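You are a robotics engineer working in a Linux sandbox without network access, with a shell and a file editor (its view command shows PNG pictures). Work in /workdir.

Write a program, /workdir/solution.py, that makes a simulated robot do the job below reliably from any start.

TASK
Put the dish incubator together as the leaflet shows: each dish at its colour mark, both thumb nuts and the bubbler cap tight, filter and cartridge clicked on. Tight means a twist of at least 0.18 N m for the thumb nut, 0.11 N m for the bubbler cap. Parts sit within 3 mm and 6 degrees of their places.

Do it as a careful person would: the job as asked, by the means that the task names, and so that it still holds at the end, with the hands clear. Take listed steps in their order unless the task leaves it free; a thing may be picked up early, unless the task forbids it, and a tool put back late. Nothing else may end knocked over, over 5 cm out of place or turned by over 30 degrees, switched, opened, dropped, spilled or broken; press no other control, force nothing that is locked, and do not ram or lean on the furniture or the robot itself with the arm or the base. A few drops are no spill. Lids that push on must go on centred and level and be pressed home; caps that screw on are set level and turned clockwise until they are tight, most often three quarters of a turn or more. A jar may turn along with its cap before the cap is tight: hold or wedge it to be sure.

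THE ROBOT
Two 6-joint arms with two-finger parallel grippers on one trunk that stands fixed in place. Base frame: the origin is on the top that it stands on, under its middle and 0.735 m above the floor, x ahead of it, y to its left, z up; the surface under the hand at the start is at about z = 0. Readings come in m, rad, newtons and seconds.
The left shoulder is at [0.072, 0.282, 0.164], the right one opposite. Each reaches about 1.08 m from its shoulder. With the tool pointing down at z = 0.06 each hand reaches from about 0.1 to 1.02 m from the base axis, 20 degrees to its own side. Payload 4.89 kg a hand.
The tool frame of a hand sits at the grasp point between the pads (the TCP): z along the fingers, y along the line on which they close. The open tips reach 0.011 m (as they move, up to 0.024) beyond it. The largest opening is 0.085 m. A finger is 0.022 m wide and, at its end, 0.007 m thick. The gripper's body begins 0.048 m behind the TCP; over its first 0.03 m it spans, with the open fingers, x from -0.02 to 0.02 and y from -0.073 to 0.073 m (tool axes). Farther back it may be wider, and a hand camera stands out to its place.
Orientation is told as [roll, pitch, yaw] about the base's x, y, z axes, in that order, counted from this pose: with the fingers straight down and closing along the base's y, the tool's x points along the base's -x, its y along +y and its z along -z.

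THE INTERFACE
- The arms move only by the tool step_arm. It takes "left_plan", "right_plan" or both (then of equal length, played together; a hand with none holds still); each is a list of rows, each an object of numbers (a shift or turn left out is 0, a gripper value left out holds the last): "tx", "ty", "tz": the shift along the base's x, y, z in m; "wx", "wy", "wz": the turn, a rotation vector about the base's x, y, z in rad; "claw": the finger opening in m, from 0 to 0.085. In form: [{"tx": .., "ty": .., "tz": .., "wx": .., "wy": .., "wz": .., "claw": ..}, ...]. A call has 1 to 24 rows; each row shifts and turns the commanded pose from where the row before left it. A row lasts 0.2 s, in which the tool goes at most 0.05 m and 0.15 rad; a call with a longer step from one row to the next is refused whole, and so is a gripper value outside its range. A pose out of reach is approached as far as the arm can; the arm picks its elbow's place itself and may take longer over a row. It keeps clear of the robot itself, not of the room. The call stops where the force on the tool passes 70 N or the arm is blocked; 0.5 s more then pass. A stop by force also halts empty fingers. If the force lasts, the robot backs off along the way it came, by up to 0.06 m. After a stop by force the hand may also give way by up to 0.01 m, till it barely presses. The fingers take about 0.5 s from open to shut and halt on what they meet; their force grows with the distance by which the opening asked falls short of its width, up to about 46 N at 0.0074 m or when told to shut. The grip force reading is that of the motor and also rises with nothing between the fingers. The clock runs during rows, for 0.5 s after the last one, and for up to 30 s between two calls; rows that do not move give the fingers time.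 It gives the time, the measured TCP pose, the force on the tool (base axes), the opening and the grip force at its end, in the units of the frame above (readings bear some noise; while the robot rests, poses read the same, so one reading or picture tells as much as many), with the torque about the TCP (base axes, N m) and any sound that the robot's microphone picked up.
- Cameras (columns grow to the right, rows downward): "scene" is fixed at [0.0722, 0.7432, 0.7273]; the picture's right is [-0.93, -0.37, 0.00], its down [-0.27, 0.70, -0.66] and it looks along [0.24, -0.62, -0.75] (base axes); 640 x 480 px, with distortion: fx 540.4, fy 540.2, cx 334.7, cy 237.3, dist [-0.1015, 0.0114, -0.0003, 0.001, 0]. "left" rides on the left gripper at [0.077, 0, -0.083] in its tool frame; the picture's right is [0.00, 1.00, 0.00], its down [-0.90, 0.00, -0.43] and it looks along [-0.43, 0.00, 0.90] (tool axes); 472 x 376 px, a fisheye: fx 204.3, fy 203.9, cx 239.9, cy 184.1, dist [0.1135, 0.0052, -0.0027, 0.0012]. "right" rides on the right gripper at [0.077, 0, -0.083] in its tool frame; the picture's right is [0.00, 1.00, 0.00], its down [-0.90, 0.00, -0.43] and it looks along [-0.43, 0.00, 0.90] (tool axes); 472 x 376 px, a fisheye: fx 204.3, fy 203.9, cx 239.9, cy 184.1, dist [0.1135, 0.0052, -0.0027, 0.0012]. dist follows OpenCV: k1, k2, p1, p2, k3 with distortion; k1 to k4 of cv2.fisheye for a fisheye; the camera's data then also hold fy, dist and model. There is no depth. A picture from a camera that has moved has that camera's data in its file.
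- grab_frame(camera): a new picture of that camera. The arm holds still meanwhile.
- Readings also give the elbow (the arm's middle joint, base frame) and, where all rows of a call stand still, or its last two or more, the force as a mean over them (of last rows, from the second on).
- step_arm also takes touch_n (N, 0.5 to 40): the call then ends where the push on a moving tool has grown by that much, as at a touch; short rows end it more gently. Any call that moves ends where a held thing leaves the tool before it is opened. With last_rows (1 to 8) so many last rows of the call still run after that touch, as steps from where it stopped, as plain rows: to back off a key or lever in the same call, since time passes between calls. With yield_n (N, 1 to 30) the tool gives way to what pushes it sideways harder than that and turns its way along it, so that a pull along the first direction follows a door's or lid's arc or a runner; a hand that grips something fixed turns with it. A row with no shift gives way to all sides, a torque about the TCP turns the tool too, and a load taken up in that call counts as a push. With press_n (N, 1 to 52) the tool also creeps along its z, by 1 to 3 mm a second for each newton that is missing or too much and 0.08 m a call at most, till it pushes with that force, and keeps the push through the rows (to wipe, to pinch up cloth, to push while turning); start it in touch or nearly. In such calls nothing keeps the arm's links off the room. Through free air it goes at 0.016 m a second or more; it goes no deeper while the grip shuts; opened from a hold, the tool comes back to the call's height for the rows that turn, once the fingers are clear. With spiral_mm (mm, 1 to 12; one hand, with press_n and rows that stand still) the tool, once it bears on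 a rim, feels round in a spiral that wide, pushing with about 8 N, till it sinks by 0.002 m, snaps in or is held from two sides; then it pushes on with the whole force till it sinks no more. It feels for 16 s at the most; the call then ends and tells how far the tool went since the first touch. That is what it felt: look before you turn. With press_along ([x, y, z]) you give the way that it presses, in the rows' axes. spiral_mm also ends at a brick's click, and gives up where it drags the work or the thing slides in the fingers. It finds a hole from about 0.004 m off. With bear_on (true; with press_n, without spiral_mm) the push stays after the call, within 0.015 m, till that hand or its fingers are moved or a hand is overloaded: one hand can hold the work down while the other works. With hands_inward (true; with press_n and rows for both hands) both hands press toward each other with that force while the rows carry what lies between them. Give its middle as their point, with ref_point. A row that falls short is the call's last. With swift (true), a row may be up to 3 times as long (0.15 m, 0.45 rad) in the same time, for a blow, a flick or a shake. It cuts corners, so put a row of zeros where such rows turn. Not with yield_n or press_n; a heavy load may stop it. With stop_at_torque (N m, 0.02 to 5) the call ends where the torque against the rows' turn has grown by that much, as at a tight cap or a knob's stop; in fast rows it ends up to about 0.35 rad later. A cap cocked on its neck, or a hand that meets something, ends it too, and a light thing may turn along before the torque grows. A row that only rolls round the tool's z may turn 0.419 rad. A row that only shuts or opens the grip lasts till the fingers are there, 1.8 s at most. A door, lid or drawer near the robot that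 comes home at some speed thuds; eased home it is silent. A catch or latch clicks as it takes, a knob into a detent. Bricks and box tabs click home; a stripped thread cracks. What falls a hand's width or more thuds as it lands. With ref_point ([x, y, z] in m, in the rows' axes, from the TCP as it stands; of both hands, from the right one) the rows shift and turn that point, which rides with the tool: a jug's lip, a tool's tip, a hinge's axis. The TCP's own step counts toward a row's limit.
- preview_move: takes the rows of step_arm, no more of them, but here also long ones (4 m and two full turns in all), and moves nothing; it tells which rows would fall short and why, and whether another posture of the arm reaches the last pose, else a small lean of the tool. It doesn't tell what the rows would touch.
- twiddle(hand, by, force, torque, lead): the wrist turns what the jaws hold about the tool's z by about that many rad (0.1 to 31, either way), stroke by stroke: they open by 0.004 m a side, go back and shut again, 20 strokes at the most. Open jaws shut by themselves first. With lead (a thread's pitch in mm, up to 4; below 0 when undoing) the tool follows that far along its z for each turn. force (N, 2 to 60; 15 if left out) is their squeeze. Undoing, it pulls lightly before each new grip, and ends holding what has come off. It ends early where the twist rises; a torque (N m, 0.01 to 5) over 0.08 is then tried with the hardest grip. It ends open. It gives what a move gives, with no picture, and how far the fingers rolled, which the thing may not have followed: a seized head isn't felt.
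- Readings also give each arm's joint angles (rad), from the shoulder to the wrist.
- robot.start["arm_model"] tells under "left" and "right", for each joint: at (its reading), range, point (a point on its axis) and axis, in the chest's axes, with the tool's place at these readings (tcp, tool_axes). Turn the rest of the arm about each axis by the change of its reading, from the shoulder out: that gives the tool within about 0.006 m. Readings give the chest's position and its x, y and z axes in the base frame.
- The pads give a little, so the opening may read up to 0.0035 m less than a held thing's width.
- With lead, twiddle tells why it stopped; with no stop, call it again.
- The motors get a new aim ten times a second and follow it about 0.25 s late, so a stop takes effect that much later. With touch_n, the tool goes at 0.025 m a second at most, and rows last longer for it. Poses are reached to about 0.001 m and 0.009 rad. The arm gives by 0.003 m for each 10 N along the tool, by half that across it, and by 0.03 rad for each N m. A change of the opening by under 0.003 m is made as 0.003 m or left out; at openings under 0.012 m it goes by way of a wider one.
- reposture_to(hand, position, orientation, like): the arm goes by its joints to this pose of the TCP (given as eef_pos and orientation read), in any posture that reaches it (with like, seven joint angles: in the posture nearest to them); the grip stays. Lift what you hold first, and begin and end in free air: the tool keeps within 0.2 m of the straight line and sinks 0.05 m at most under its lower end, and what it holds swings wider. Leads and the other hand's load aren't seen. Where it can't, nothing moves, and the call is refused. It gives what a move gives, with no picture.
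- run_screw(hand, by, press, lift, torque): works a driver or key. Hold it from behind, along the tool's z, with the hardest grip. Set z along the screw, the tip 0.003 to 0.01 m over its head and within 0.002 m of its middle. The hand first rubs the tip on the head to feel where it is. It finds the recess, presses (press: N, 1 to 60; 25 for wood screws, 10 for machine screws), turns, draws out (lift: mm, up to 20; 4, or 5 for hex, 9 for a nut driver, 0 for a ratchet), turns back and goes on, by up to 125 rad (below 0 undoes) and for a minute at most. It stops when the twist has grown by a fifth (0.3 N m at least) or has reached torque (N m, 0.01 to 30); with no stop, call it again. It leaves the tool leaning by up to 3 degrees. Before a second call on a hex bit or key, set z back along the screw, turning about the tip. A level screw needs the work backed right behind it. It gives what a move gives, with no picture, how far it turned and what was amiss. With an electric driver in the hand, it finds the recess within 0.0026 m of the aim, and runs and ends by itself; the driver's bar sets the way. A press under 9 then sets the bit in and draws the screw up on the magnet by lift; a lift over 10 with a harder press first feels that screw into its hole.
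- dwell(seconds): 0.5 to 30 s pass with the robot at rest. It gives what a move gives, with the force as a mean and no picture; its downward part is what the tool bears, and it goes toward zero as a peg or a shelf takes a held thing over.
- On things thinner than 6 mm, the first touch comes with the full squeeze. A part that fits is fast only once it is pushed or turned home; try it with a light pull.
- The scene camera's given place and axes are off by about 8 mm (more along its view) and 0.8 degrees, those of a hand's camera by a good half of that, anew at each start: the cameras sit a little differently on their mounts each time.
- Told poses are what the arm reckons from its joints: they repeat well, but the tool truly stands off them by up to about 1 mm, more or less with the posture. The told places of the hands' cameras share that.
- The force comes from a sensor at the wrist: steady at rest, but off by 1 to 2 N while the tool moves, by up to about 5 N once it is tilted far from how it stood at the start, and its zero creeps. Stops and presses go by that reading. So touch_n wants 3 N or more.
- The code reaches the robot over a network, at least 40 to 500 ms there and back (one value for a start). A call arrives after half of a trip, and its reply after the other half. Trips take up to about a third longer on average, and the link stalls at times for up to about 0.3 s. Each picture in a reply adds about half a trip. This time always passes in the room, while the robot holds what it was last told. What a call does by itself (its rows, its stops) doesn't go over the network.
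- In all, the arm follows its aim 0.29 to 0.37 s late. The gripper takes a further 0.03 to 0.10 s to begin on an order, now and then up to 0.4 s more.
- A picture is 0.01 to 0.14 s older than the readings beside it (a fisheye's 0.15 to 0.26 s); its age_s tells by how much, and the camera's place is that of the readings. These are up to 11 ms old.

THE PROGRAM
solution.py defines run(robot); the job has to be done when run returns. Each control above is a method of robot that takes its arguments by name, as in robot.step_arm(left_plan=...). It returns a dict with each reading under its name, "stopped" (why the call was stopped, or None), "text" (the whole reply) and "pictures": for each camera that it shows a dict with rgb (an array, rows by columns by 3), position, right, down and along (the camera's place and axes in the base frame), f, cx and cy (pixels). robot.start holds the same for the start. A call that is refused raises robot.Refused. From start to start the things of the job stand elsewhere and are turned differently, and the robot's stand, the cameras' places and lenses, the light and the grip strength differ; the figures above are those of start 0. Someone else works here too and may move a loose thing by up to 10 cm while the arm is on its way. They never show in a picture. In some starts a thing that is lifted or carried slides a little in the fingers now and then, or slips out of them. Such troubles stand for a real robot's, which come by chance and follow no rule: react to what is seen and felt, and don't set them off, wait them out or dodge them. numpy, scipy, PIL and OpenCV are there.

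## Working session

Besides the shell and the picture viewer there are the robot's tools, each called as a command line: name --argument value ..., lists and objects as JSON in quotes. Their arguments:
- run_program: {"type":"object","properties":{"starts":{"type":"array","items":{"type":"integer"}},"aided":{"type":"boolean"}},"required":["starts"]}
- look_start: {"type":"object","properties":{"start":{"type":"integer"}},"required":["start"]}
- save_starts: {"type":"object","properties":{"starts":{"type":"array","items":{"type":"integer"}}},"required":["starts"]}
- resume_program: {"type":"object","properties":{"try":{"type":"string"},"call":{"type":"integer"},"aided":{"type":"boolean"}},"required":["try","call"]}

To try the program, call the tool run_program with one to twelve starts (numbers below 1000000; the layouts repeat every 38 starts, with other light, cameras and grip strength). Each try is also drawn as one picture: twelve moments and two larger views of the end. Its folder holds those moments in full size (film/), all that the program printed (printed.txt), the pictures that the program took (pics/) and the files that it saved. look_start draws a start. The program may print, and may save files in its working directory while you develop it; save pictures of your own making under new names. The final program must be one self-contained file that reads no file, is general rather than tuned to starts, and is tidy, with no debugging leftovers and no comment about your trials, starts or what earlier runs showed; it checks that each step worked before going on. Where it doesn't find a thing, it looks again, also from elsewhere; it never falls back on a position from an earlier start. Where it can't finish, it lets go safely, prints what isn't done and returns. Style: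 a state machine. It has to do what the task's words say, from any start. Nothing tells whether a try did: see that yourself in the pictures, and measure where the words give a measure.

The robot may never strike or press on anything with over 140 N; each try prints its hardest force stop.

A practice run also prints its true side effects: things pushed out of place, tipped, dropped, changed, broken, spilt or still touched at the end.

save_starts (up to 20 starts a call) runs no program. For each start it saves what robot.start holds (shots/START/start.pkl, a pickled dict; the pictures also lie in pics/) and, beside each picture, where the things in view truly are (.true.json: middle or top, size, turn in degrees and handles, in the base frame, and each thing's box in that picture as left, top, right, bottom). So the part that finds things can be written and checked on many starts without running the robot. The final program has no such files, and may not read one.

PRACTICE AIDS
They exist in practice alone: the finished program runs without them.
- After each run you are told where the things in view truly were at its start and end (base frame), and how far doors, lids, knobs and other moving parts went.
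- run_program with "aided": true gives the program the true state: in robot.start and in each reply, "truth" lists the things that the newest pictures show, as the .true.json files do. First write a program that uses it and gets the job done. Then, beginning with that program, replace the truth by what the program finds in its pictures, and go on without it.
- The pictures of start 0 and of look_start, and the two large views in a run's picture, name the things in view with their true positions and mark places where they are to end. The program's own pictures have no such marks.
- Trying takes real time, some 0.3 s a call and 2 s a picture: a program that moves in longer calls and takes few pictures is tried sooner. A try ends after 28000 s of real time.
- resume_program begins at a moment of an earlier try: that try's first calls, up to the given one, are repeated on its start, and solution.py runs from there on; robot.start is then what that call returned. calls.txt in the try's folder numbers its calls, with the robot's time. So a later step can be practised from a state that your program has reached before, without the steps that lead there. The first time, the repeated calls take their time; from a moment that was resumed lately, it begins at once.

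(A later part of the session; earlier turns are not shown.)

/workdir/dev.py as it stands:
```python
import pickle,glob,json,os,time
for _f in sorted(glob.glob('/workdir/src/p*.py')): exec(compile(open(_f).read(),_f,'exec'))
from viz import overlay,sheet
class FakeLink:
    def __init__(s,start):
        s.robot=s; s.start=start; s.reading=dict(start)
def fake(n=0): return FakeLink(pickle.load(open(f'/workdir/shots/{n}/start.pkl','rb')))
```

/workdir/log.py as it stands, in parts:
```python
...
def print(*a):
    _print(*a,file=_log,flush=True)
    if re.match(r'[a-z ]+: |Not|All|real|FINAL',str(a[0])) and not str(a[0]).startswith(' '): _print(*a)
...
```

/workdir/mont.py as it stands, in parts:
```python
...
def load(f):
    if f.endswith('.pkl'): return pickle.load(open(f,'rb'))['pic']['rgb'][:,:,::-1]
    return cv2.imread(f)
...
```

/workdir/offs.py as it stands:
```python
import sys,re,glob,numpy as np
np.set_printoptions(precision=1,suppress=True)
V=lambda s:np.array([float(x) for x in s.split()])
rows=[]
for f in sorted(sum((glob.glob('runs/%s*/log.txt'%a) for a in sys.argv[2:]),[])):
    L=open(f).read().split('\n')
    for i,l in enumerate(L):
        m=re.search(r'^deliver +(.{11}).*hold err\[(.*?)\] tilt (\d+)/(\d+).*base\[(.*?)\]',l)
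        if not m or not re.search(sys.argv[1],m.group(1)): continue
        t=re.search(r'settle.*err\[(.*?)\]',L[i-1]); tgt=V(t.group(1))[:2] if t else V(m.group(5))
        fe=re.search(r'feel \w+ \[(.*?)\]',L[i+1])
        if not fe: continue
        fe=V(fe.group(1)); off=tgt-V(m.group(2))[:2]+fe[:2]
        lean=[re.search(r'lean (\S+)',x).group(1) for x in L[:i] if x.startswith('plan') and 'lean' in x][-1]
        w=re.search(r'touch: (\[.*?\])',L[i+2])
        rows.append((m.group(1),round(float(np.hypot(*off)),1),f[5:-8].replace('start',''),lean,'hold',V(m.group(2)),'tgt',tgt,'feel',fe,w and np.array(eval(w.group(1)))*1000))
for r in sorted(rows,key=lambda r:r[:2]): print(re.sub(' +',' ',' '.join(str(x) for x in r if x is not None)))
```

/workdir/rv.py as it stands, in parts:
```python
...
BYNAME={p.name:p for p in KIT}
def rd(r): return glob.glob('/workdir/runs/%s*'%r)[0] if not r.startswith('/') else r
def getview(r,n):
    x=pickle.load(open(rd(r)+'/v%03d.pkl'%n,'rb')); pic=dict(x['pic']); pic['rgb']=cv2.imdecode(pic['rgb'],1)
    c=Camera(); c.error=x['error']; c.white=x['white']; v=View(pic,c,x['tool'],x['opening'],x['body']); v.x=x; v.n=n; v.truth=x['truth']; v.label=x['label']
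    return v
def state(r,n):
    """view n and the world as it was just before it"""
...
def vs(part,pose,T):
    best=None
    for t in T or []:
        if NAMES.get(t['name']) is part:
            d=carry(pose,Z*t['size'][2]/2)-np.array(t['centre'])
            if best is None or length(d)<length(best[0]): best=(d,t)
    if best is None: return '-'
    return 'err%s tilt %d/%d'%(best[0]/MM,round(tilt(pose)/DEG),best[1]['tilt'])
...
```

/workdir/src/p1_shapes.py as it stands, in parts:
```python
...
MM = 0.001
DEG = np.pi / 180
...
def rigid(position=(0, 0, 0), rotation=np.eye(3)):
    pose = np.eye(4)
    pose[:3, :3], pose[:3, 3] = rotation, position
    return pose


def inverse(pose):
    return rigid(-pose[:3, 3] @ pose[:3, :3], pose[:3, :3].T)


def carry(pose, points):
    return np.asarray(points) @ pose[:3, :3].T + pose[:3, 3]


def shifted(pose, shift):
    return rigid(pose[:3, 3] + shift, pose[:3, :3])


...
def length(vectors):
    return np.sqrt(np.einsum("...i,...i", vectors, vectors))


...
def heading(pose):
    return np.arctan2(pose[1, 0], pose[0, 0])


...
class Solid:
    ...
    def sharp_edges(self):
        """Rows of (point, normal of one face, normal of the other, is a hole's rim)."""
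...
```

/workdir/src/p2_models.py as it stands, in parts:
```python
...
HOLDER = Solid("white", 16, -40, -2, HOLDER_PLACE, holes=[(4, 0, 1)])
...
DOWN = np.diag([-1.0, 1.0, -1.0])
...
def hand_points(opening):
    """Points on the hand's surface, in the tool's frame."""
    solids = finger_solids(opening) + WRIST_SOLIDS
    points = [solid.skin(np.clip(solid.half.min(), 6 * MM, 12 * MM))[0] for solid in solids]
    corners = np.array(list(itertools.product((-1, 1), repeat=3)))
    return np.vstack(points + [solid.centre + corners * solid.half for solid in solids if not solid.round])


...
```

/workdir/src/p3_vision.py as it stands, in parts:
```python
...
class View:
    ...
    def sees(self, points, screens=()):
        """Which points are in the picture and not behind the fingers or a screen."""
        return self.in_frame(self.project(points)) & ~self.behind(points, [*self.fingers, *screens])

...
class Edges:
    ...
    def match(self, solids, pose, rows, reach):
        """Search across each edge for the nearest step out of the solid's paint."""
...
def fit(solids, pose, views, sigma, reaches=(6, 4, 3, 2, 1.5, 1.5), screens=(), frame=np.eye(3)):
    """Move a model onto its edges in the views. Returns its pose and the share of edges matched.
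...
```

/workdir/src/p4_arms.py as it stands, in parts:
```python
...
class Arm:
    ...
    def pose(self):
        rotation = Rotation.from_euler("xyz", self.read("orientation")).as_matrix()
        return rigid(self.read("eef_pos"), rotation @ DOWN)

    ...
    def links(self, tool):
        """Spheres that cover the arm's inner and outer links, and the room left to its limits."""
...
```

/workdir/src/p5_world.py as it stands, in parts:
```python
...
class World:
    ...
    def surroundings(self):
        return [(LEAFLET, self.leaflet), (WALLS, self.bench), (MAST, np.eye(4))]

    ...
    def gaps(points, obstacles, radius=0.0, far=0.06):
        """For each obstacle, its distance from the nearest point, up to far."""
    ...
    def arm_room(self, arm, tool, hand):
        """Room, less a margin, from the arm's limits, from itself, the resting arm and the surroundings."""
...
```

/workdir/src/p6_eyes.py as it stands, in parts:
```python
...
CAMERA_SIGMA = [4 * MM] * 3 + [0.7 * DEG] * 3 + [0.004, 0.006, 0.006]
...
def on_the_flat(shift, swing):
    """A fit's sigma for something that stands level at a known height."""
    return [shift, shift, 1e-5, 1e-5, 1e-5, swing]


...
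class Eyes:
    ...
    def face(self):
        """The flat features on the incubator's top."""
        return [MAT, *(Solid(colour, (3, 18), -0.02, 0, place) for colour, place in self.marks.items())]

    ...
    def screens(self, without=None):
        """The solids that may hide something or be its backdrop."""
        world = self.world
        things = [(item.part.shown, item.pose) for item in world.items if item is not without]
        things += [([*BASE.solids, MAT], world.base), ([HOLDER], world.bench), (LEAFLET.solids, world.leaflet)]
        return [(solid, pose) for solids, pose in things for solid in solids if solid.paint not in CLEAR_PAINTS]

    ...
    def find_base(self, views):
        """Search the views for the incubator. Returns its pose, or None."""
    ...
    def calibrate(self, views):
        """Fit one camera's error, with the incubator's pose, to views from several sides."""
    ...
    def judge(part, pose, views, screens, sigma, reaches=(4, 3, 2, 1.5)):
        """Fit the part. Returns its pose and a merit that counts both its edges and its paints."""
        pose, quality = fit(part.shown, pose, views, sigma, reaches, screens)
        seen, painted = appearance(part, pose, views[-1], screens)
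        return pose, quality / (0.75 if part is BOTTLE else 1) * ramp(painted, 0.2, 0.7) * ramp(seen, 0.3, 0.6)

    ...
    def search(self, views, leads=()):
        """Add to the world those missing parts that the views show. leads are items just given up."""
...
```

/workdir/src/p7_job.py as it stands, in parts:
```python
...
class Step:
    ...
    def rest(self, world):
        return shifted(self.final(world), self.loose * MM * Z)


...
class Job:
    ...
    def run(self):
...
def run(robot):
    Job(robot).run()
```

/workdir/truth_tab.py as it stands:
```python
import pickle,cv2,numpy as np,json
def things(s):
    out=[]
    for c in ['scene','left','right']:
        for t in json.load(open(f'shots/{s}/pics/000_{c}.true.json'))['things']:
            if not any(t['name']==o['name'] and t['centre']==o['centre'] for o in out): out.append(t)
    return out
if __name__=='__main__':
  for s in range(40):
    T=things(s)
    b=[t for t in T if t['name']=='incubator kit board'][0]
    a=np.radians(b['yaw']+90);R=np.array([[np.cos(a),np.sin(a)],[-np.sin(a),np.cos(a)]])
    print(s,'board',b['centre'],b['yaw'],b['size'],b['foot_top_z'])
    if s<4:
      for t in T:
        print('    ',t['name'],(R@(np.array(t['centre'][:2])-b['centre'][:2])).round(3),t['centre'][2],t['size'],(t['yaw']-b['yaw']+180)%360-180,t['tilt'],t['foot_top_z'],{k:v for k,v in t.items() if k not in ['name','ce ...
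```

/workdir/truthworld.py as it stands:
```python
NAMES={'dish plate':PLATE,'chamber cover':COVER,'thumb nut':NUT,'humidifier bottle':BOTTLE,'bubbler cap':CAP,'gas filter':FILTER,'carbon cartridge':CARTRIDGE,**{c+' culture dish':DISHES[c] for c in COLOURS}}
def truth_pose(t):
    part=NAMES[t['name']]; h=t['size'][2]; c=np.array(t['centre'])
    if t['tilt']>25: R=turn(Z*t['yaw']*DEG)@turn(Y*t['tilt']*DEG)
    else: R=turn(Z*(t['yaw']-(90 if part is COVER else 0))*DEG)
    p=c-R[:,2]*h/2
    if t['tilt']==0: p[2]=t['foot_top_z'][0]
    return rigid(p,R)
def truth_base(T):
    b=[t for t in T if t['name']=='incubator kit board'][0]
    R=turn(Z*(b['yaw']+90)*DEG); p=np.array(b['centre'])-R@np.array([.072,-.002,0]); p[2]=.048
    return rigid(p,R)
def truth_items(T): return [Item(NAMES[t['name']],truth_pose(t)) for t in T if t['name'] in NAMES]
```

View /workdir/view/a.png

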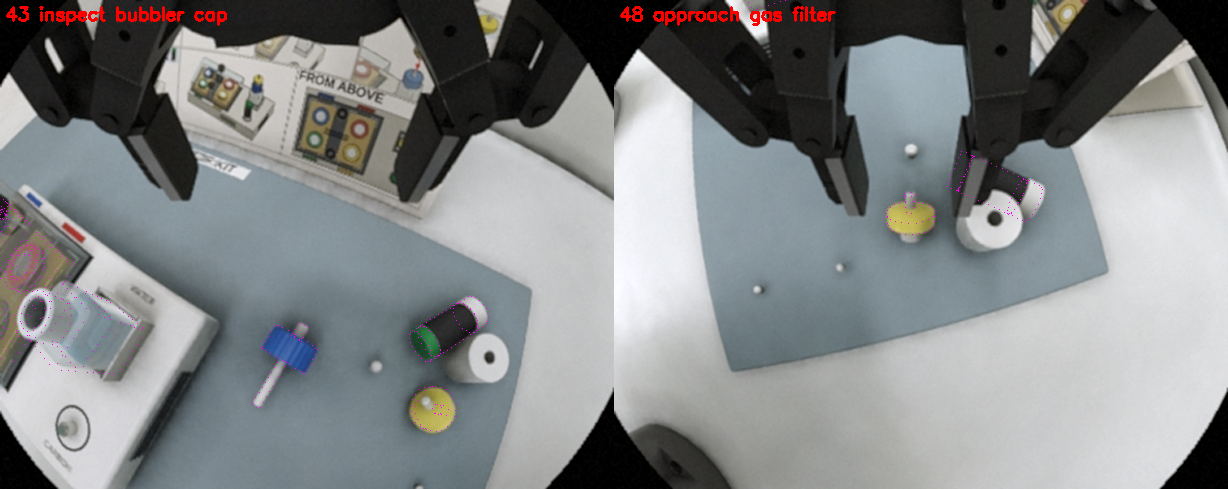

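```bash
cd /workdir && cat > t22.py <<'E'
from rv import *
for s in (76,77,81,85,87,88,90,103,104,106,111):
    r='027_start%d'%s; out=[]
    for f in sorted(glob.glob(rd(r)+'/v*.pkl'))[10:70]:
        x=pickle.load(open(f,'rb'))
        h=carry(x['bench'],HOLDER.centre)
        if length(np.array(x['pic']['position'])-h)>0.27: continue
        v,w,e=state(r,int(f[-7:-4]))
        sc=[z for z in e.screens() if z[0] is not HOLDER]
        if v.sees(carry(w.bench,HOLDER.sharp_edges()[:,:3]+HOLDER.centre),sc).mean()<0.8: continue
        p,q=fit([HOLDER],w.bench,[v],on_the_flat(5*MM,1e-5),screens=sc)
        out.append('%s q%.2f'%((carry(p,HOLDER.centre)-h)[:2]/MM,q))
        bb=(carry(w.base,HOLDER.centre)-h)[:2]/MM
    print(s,'base-based',bb if out else '',*out[:2],*out[-2:])
E
python3 t22.py
```

```text
76 base-based [-6.8 -8.3] [-1.3 -0. ] q0.69 [-0.1  0.6] q0.72 [-0.1 -0.4] q0.56 [-0.1 -0.7] q0.65
77 base-based [2.6 0.7] [-0.6  0.6] q0.39 [-0.4 -0.3] q0.57 [-1.5 -2.7] q0.39 [-0.9 -0.9] q0.56
81 base-based [1.2 0.8] [-2.9  0.4] q0.52 [-2.1 -0.2] q0.64 [-2.1 -0.2] q0.64 [-1.7  0.2] q0.44
85 base-based [-1.6 -0.4] [-1.2  0.7] q0.69 [-1.9  0.4] q0.50 [-0.1  0.7] q0.75 [-0.7  0.4] q0.62
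87 base-based [-5.3 -2.7] [-0.9 -0.8] q0.53 [-1.  -2.1] q0.51 [ 0.2 -2.4] q0.53 [ 1.4 -2.4] q0.72
88 base-based [-1.8 -2.8] [ 2.1 -0.1] q0.50 [2.2 0. ] q0.55 [ 0.3 -0.5] q0.64 [-1.2 -1.6] q0.62
90 base-based [ 0.7 -1. ] [-1.3  0.6] q0.57 [-0.7 -0.6] q0.66 [-0.4 -0.8] q0.84 [-0.6 -0.9] q0.70
103 base-based [0.9 0.7] [-0.7  1.7] q0.43 [-0.3 -0.3] q0.47 [-0.6 -0.1] q0.52 [-0.   0.4] q0.59
104 base-based [-1.6  0.5] [-2.3 -0.3] q0.44 [-3.3 -1. ] q0.55 [-1.3 -0.8] q0.63 [-1.4  0.2] q0.48
106 base-based [-2.7 -1.5] [ 0.5 -1. ] q0.42 [-0.7  0.3] q0.53 [ 1.6 -0.1] q0.70 [1.7 0.1] q0.70
111 base-based [-0.6  0.6] [0.5 0.6] q0.48 [0.1 0.8] q0.37 [0.5 0.6] q0.48 [0.1 0.8] q0.37
```

```bash
cd /workdir && cat runs/027_start83/log.txt | cut -c1-260 | head -4; grep -c . runs/027_start104/log.txt; head -4 runs/027_start104/log.txt | cut -c1-300; grep -h "torque asked\|rolled" runs/027_*/log.txt | head -3 | cut -c1-250; python3 - <<'E'
import pickle,glob
for d in sorted(glob.glob('runs/027_*')):
    f=sorted(glob.glob(d+'/s*.pkl'))
    if f: print(d[-3:],[round(s[2],1) for s in pickle.load(open(f[-1],'rb'))['steps'] if s[2]],end='; ')
E
RAW=1 python3 rv.py 027_start83 1 6 7 8 9 10
```

```text
survey   None        c18 v0 t32 r45 cpu6.9 missing ['dish plate', 'dish plate', 'red dish', 'green dish', 'blue dish', 'yellow dish', 'cover', 'thumb nut', 'thumb nut', 'bottle', 'bubbler cap', 'gas filter', 'cartridge'] {'blue': (69, 93), 'red': (69, 7), 'gre
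survey: the right camera did not get a clear look at the incubator
recover  None        c18 v6 t32 r45 cpu0.0 
survey   None        c34 v6 t61 r96 cpu7.0 missing ['dish plate', 'dish plate', 'red dish', 'green dish', 'blue dish', 'yellow dish', 'cover', 'thumb nut', 'thumb nut', 'bottle', 'bubbler cap', 'gas filter', 'cartridge'] {'blue': (69, 93), 'red': (69, 7), 'gre
188
survey   None        c29 v0 t45 r66 cpu5.2 missing ['dish plate', 'dish plate', 'red dish', 'green dish', 'blue dish', 'yellow dish', 'cover', 'thumb nut', 'thumb nut', 'bottle', 'bubbler cap', 'gas filter', 'cartridge'] {'blue': (69, 93), 'red': (69, 7), 'green': (-69, 93), 'yellow': (-69, 7)} cam 
survey: the right camera did not get a clear look at the incubator
recover  None        c29 v10 t45 r66 cpu0.0 
survey   None        c57 v10 t92 r134 cpu10.5 missing [] {'blue': (69, 93), 'red': (69, 7), 'green': (-69, 93), 'yellow': (-69, 7)} cam [array([0.2, 2.6, 5.4]), array([ 2.9,  4.5, -7.1])]
     . twiddle ['fingers rolled: 9.425'] z 119.2
     . twiddle ['fingers rolled: 9.425'] z 117.5
     . twiddle ['fingers rolled: 9.425'] z 116.4
103 [6.2, 6.2, 3.2]; 104 [6.2, 6.2, 3.2]; 106 [6.2, 6.2, 3.2]; 111 [6.2, 6.2, 3.2]; t76 []; t77 [6.2, 6.2, 3.2]; t81 [6.2, 6.2, 3.2]; t85 [5.9, 6.2, 3.2]; t87 [6.2, 6.2, 3.2]; t88 [6.2, 6.2, 3.2]; t90 [6.2, 5.9, 3.2]; 
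```

View /workdir/view/a.png

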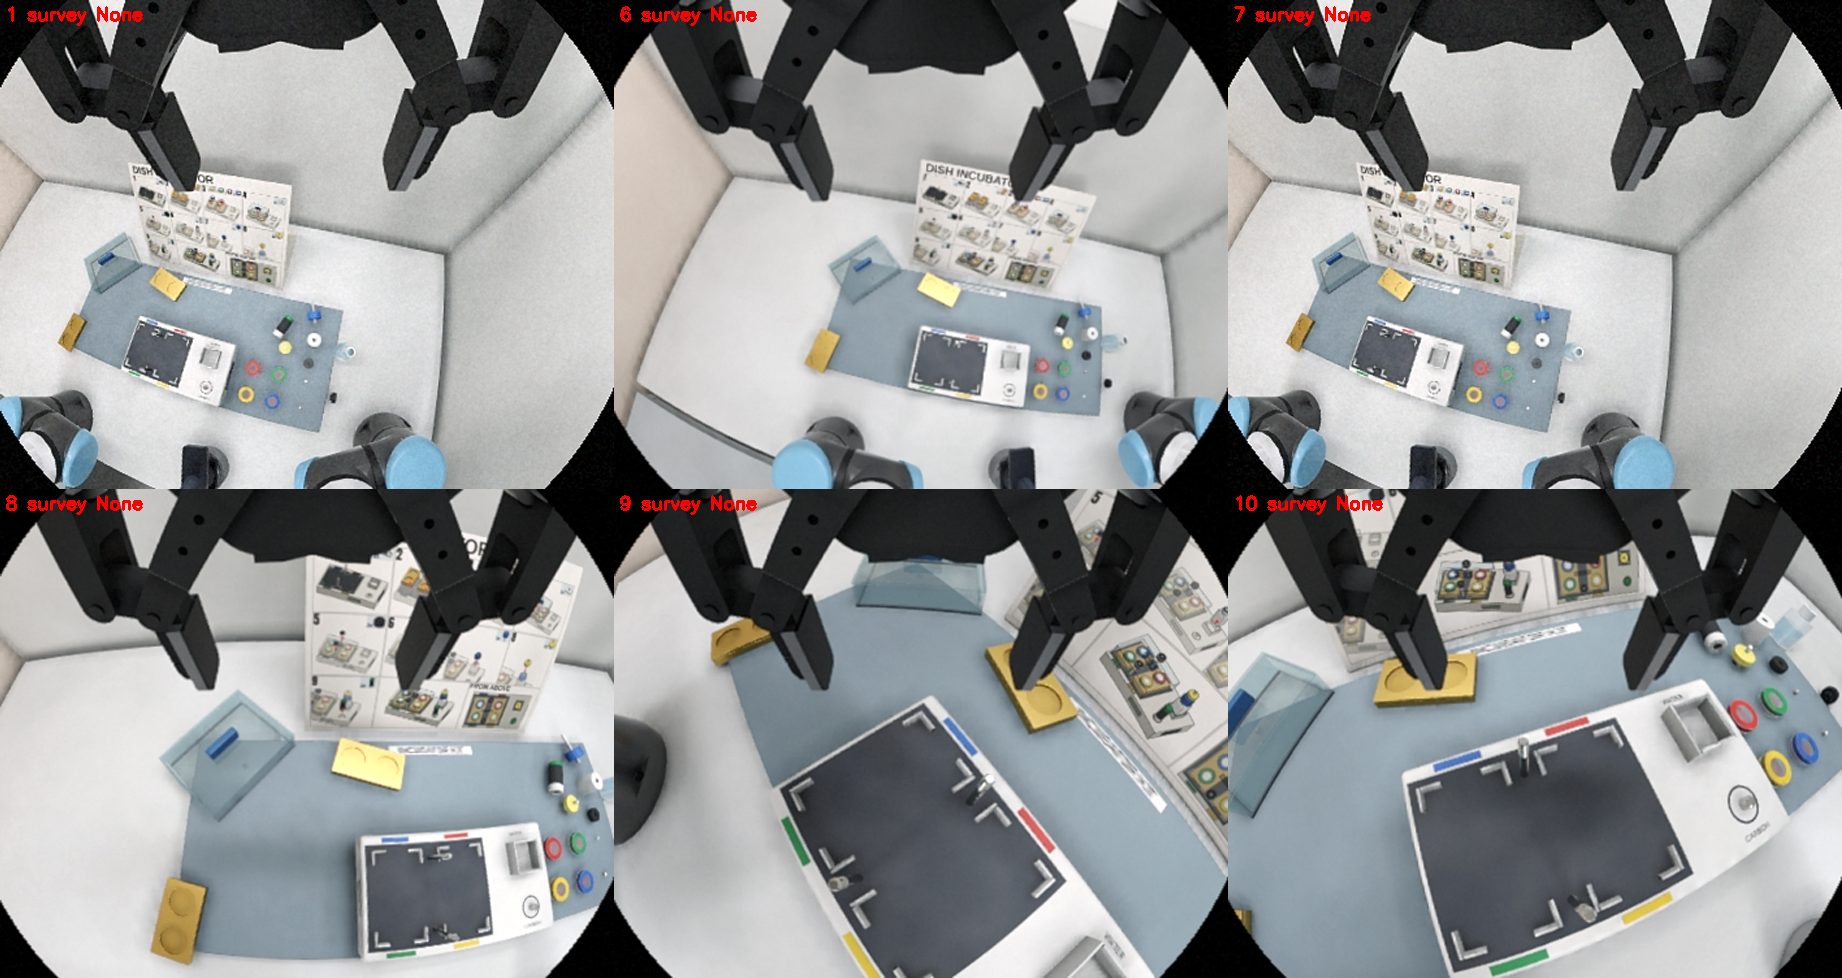

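```bash
cd /workdir && cat > t23.py <<'E'
from rv import *
v,w,e=state('027_start83',6)
arm=w.arms[1]
print('base',w.base[:3,3]/MM,heading(w.base)/DEG,'shoulder in bench',carry(inverse(w.bench),arm.shoulder)/MM)
for z in (.62,.3,.41):
    t=rigid((*arm.rest[:2,3],z),DOWN); i,o,room=arm.links(t)
    print(z,room,w.gaps(o[:,:3],w.surroundings(),o[:,3])/MM,w.arm_room(arm,t,carry(t,hand_points(.085))), (carry(inverse(w.bench),o[:,:3])[:,1]-o[:,3]).min())
for n in (7,8,9):
    v=getview('027_start104',n); print(v.x['side'],v.tool[:3,3])
vs_=[getview('027_start104',n) for n in (7,8,9)]
v,w,e=state('027_start104',9)
for x in vs_: x.camera=vs_[0].camera
print(w.base[:3,3]/MM,e.find_base(vs_)[:3,3]/MM, e.calibrate(vs_),w.base[:3,3]/MM,vs_[0].camera.error*1000)
print(fit(e.face(), w.base, vs_, on_the_flat(3*MM, 2 * DEG) + CAMERA_SIGMA,(2.5,2,1.5), e.screens())[1])
E
python3 t23.py; cat walls.py | head -40
```

```text
base [258.9  89.9  48. ] -12.384880857855931 shoulder in bench [ -81.1 -538.6  115.9]
0.62 0.0715347355928252 [60.  37.3 60. ] 0.025313058065207335 -0.6326869419347927
0.3 0.1875 [ 60.  -12.7  60. ] -0.024655229579214514 -0.6826552295792145
0.41 0.1875 [60.  -7.2 60. ] -0.01919260464452677 -0.6771926046445267
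right [0.3 0.  0.1]
right [0.3 0.1 0.1]
right [0.3 0.1 0.1]
[254.7  16.6  48. ] [-15.  171.8  48. ] False [-28.8 182.4  48. ] [-3.8  2.  -9.8 -4.1  6.2 -0.4 -2.6  1.4 -0.4]
0.3923191588818289
from truth_tab import *
tiles=[]
for s in [0,1,2,3,4,5,6,7,8,10,13,14,17,18,19,22,24,26,32,34]:
    T=things(s); d=pickle.load(open(f'shots/{s}/start.pkl','rb')); p=d['pictures']['scene']
    b=[t for t in T if t['name']=='incubator kit board'][0]
    a=np.radians(b['yaw']+90); res=0.004
    U,W=np.meshgrid(np.arange(0.7,-0.6,-res),np.arange(0.95,-0.95,-res),indexing='ij')
    P=np.stack([b['centre'][0]+np.cos(a)*U-np.sin(a)*W,b['centre'][1]+np.sin(a)*U+np.cos(a)*W,U*0],-1)
    R=np.array([p['right'],p['down'],p['along']]);q=(P-p['position'])@R.T
    x=q[...,0]/q[...,2];y=q[...,1]/q[...,2];r2=x*x+y*y;k=p.get('dist',np.zeros(5));f=1+k[0]*r2+k[1]*r2*r2
    im=cv2.remap(p['rgb'],(p['f']*x*f+p['cx']).astype('f4'),(p['f']*y*f+p['cy']).astype('f4'),cv2.INTER_LINEAR)[:,:,::-1].copy()
    for v in (-.8,-.7,-.6,.6,.7,.8): cv2.line(im,(int((0.95-v)/res),0),(int((0.95-v)/res),330),(0,0,255))
    for u in (.4,.5): cv2.line(im,(0,int((.7-u)/res)),(500,int((.7-u)/res)),(0,0,255))
    cv2.putText(im,str(s),(5,25),0,1,(0,255,255),2); tiles.append(im)
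    m=d['arm_model']
    print(s,b['centre'],b['yaw'],m['left']['point'][0],m['right']['point'][0],d['chest position'],d['left_eef_pos'],d['right_eef_pos'],d['left_elbow'],d['right_elbow'])
cv2.imwrite('view/a.png',np.vstack([np.hstack(tiles[i:i+4]) for i in range(0,20,4)]))
```

```bash
cd /workdir && cat > moved.py <<'E'
import pickle,glob,sys,numpy as np
SH={'chamber cover':'cover','humidifier bottle':'bottle','carbon cartridge':'cartridge'}
for d in sorted(sum((glob.glob('runs/%s*'%a) for a in sys.argv[1:]),[])):
    known={}; out=[]; handled=set()
    for f in sorted(glob.glob(d+'/v*.pkl')):
        x=pickle.load(open(f,'rb'))
        if 'part' not in x: break
        by={}
        for t in x['truth'] or []: by.setdefault(SH.get(t['name'],t['name'].replace(' culture','')),[]).append(t)
        for n,ts in by.items():
            k=known.setdefault(n,[]); cnt=2 if n in('dish plate','thumb nut') else 1
            for t in ts:
                c=np.array(t['centre']); dd=[np.linalg.norm(c-q) for q in k]
                if dd and min(dd)<.004: continue
                if len(k)>=cnt and n not in handled: out.append('%s v%s %dmm tilt%d'%(n,f[-7:-4],min(dd)*1000,t['tilt']))
                k.append(c)
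        if x['label']=='approach': handled.add(x['part'])
    print(d[5:],out)
E
python3 moved.py 021 022 024 027
```

```text
021_start0 ['bubbler cap v012 16mm tilt90']
021_start3 ['bubbler cap v012 8mm tilt90', 'bubbler cap v013 5mm tilt88']
022_start0 ['bubbler cap v012 17mm tilt90']
022_start3 ['bubbler cap v012 14mm tilt88']
022_start4 ['bubbler cap v012 18mm tilt90']
022_start6 ['bubbler cap v012 17mm tilt90']
024_start0 ['bubbler cap v012 16mm tilt90']
024_start3 ['bubbler cap v012 14mm tilt88']
027_start103 ['bubbler cap v012 17mm tilt90']
027_start104 []
027_start106 ['bubbler cap v012 18mm tilt90', 'gas filter v024 37mm tilt53']
027_start111 ['incubator base v036 4mm tilt0']
027_start76 ['bubbler cap v012 16mm tilt90']
027_start77 []
027_start81 ['bubbler cap v012 18mm tilt90']
027_start83 []
027_start85 []
027_start87 ['bubbler cap v012 17mm tilt90', 'cartridge v041 83mm tilt90']
027_start88 []
027_start90 []
```

```bash
cd /workdir && cat > t24.py <<'E'
from rv import *
import collections,re
R=collections.defaultdict(list)
for d in sorted(glob.glob('runs/027_*')+glob.glob('runs/024_*')+glob.glob('runs/022_*')):
    r=d[5:]
    for f in sorted(glob.glob(d+'/v*.pkl')):
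        x=pickle.load(open(f,'rb'))
        if x['label']!='deliver': continue
        try: v,w,e=state('/workdir/'+d,int(f[-7:-4]))
        except Exception as ex: continue
        part=BYNAME[x['part']]; pose=v.tool@x['hold']
        it=min([i for i in w.items if i.part is part],key=lambda i:length(i.pose[:3,3]-pose[:3,3]))
        sc=e.screens(it)
        opts=[e.judge(part,shifted(pose,-s*MM*Z),[v],sc,[.3*MM,.3*MM,3*MM,1*DEG,1*DEG,1*DEG]) for s in (0,4,8,12)]
        p,m=max(opts,key=lambda o:o[1])
        g=lambda p: float(re.search(r'err\[(.*?)\]',vs(part,p,v.truth)).group(1).split()[2]) if vs(part,p,v.truth)!='-' else np.nan
        R[part.name.split()[-1]].append((g(pose),g(p),m))
for k,a in R.items():
    a=np.array(a); print(k,'after: mean %.1f sd %.1f'%(np.nanmean(a[:,1]),np.nanstd(a[:,1])),'merit min %.2f med %.2f'%(a[:,2].min(),np.median(a[:,2])),[tuple(np.round(x,1).tolist()) for x in a if abs(x[0])>2 or abs(x[1])>1.5])
E
python3 t24.py
```

```text
plate after: mean -1.0 sd 0.4 merit min 0.41 med 0.64 [(-0.1, -1.6, 0.7), (-0.9, -1.8, 0.7), (0.7, -2.0, 0.4)]
dish after: mean -0.8 sd 0.8 merit min 0.49 med 0.73 [(-0.1, -2.3, 0.7), (1.1, -1.8, 0.7), (-0.3, -1.9, 0.7), (-0.8, -2.0, 0.8), (-0.5, -2.0, 0.8), (0.5, -1.6, 0.7), (-0.1, -1.6, 0.8), (3.2, -0.4, 0.7), (0.4, -1.7, 0.7), (-0.1, -1.8, 0.7), (-0.7, -1.8, 0.8), (-0.1, -1.8, 0.7), (1.3, -1.6, 0.7), (-0.8, -2.6, 0.7), (0.4, -2.0, 0.7), (0.5, -2.4, 0.8), (3.1, -0.8, 0.8)]
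cover after: mean -0.3 sd 1.6 merit min 0.35 med 0.53 [(4.2, 3.1, 0.5), (8.1, 3.9, 0.6), (-0.6, -1.6, 0.6), (-0.9, -1.9, 0.5), (-0.7, -1.7, 0.5), (0.7, -2.4, 0.6), (2.2, 1.7, 0.5)]
nut after: mean -0.3 sd 1.0 merit min 0.24 med 0.63 [(-1.2, -1.9, 0.6), (-1.0, -1.7, 0.7), (-0.5, -2.3, 0.3), (4.8, 3.4, 0.5), (-0.3, -1.6, 0.6)]
bottle after: mean -1.5 sd 1.2 merit min 0.22 med 0.43 [(-1.2, -2.1, 0.5), (9.5, -1.9, 0.5), (-0.8, -1.9, 0.5), (-1.1, -5.1, 0.3), (-0.2, -1.7, 0.3)]
cap after: mean -0.7 sd 0.5 merit min 0.41 med 0.51 [(-2.1, -1.4, 0.6)]
filter after: mean -1.0 sd 0.9 merit min 0.49 med 0.52 [(-0.0, -2.1, 0.5), (-0.0, -2.6, 0.5), (0.5, -1.6, 0.6)]
cartridge after: mean -0.8 sd 1.0 merit min 0.20 med 0.48 [(0.1, -2.0, 0.5), (0.6, -2.2, 0.4), (4.3, -0.2, 0.5)]
```

```bash
cd /workdir && python3 offs.py 'plate|cover|bottle|nut' 024 027 | sed -E 's/hold \[[^ ]* *[^ ]+ +[^ ]+ +([^ ]+) *\].*feel \[.* ([^ ]+) *\]( \[.*)?$/hz \1 h \2/' > /tmp/o.txt; python3 - <<'E'
import re,glob,numpy as np,collections,subprocess
R=collections.defaultdict(list)
for l in subprocess.run("python3 offs.py 'plate|cover|bottle|nut|dish' 024 027",shell=True,capture_output=True,text=True).stdout.split('\n'):
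    m=re.match(r'([a-z ]+?) ([0-9.]+) (\S+) \S+ hold \[(.*?)\].*feel \[(.*?)\]',l)
    if m: R[m.group(1).split()[-1]].append((float(m.group(2)),round(float(m.group(5).split()[2])-float(m.group(4).split()[2]),1)))
for k,a in R.items(): print(k,' '.join('%s:%s'%x for x in sorted(a)))
E
```

```text
dish 0.4:-0.9 0.4:-0.7 0.4:-0.1 0.4:-0.1 0.4:0.2 0.5:-0.2 0.5:0.0 0.5:0.3 0.6:-0.5 0.6:-0.5 0.6:-0.5 0.6:0.3 0.6:0.3 0.7:0.2 0.8:-0.4 0.8:-0.1 0.8:0.1 0.9:-0.7 0.9:-0.4 0.9:-0.3 0.9:-0.2 0.9:-0.2 0.9:0.2 1.0:-0.2 1.0:-0.2 1.0:-0.1 1.0:0.0 1.0:0.3 1.0:0.4 1.0:0.5 1.1:-0.3 1.1:-0.1 1.1:-0.1 1.1:0.2 1.1:0.2 1.1:0.5 1.1:2.6 1.2:0.1 1.2:0.4 1.2:0.8 1.3:-0.7 1.3:-0.4 1.3:-0.1 1.4:-0.1 1.4:0.2 1.5:-0.3 1.5:-0.1 1.6:-0.3 1.7:-0.6 1.7:0.2 1.8:-0.5 2.2:3.7 2.3:0.1 2.6:3.9
bottle 0.2:0.0 0.5:0.3 0.6:0.7 0.8:0.4 0.9:0.0 0.9:0.3 1.1:15.3 1.1:16.2 1.2:0.0 1.2:0.1 1.2:0.1 1.3:0.3 1.4:0.0
cover 0.7:0.2 0.8:-0.5 0.9:0.1 0.9:0.2 0.9:0.3 0.9:0.6 1.0:-0.3 1.0:0.0 1.1:0.7 1.7:0.0 1.9:15.6 2.7:19.6 6.0:20.8
plate 0.1:3.5 0.3:0.7 0.4:-0.4 0.4:-0.1 0.4:0.3 0.4:3.1 0.5:3.4 0.6:0.1 0.7:0.4 0.7:0.4 0.7:0.5 0.8:-0.2 0.8:0.2 0.8:0.4 0.8:0.8 0.9:0.0 0.9:0.1 1.3:-0.2 1.3:0.1 1.3:1.4 1.3:2.9 1.4:5.2 1.5:3.0 1.6:3.3 1.8:0.0 1.9:-0.1
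nut 0.5:-0.6 0.5:8.5 0.5:9.5 0.6:-0.5 0.6:-0.2 0.6:0.2 0.6:0.2 0.6:0.4 0.6:0.5 0.7:0.4 0.8:9.0 1.0:0.3 1.0:0.5 1.0:0.5 1.0:9.3 1.1:0.3 1.1:0.5 1.1:9.0 1.2:9.3 1.8:9.9 1.9:9.2 1.9:9.6 2.8:10.0 2.8:10.4 3.0:10.2 4.5:10.1 4.6:9.7 5.1:9.9 5.3:9.8
```

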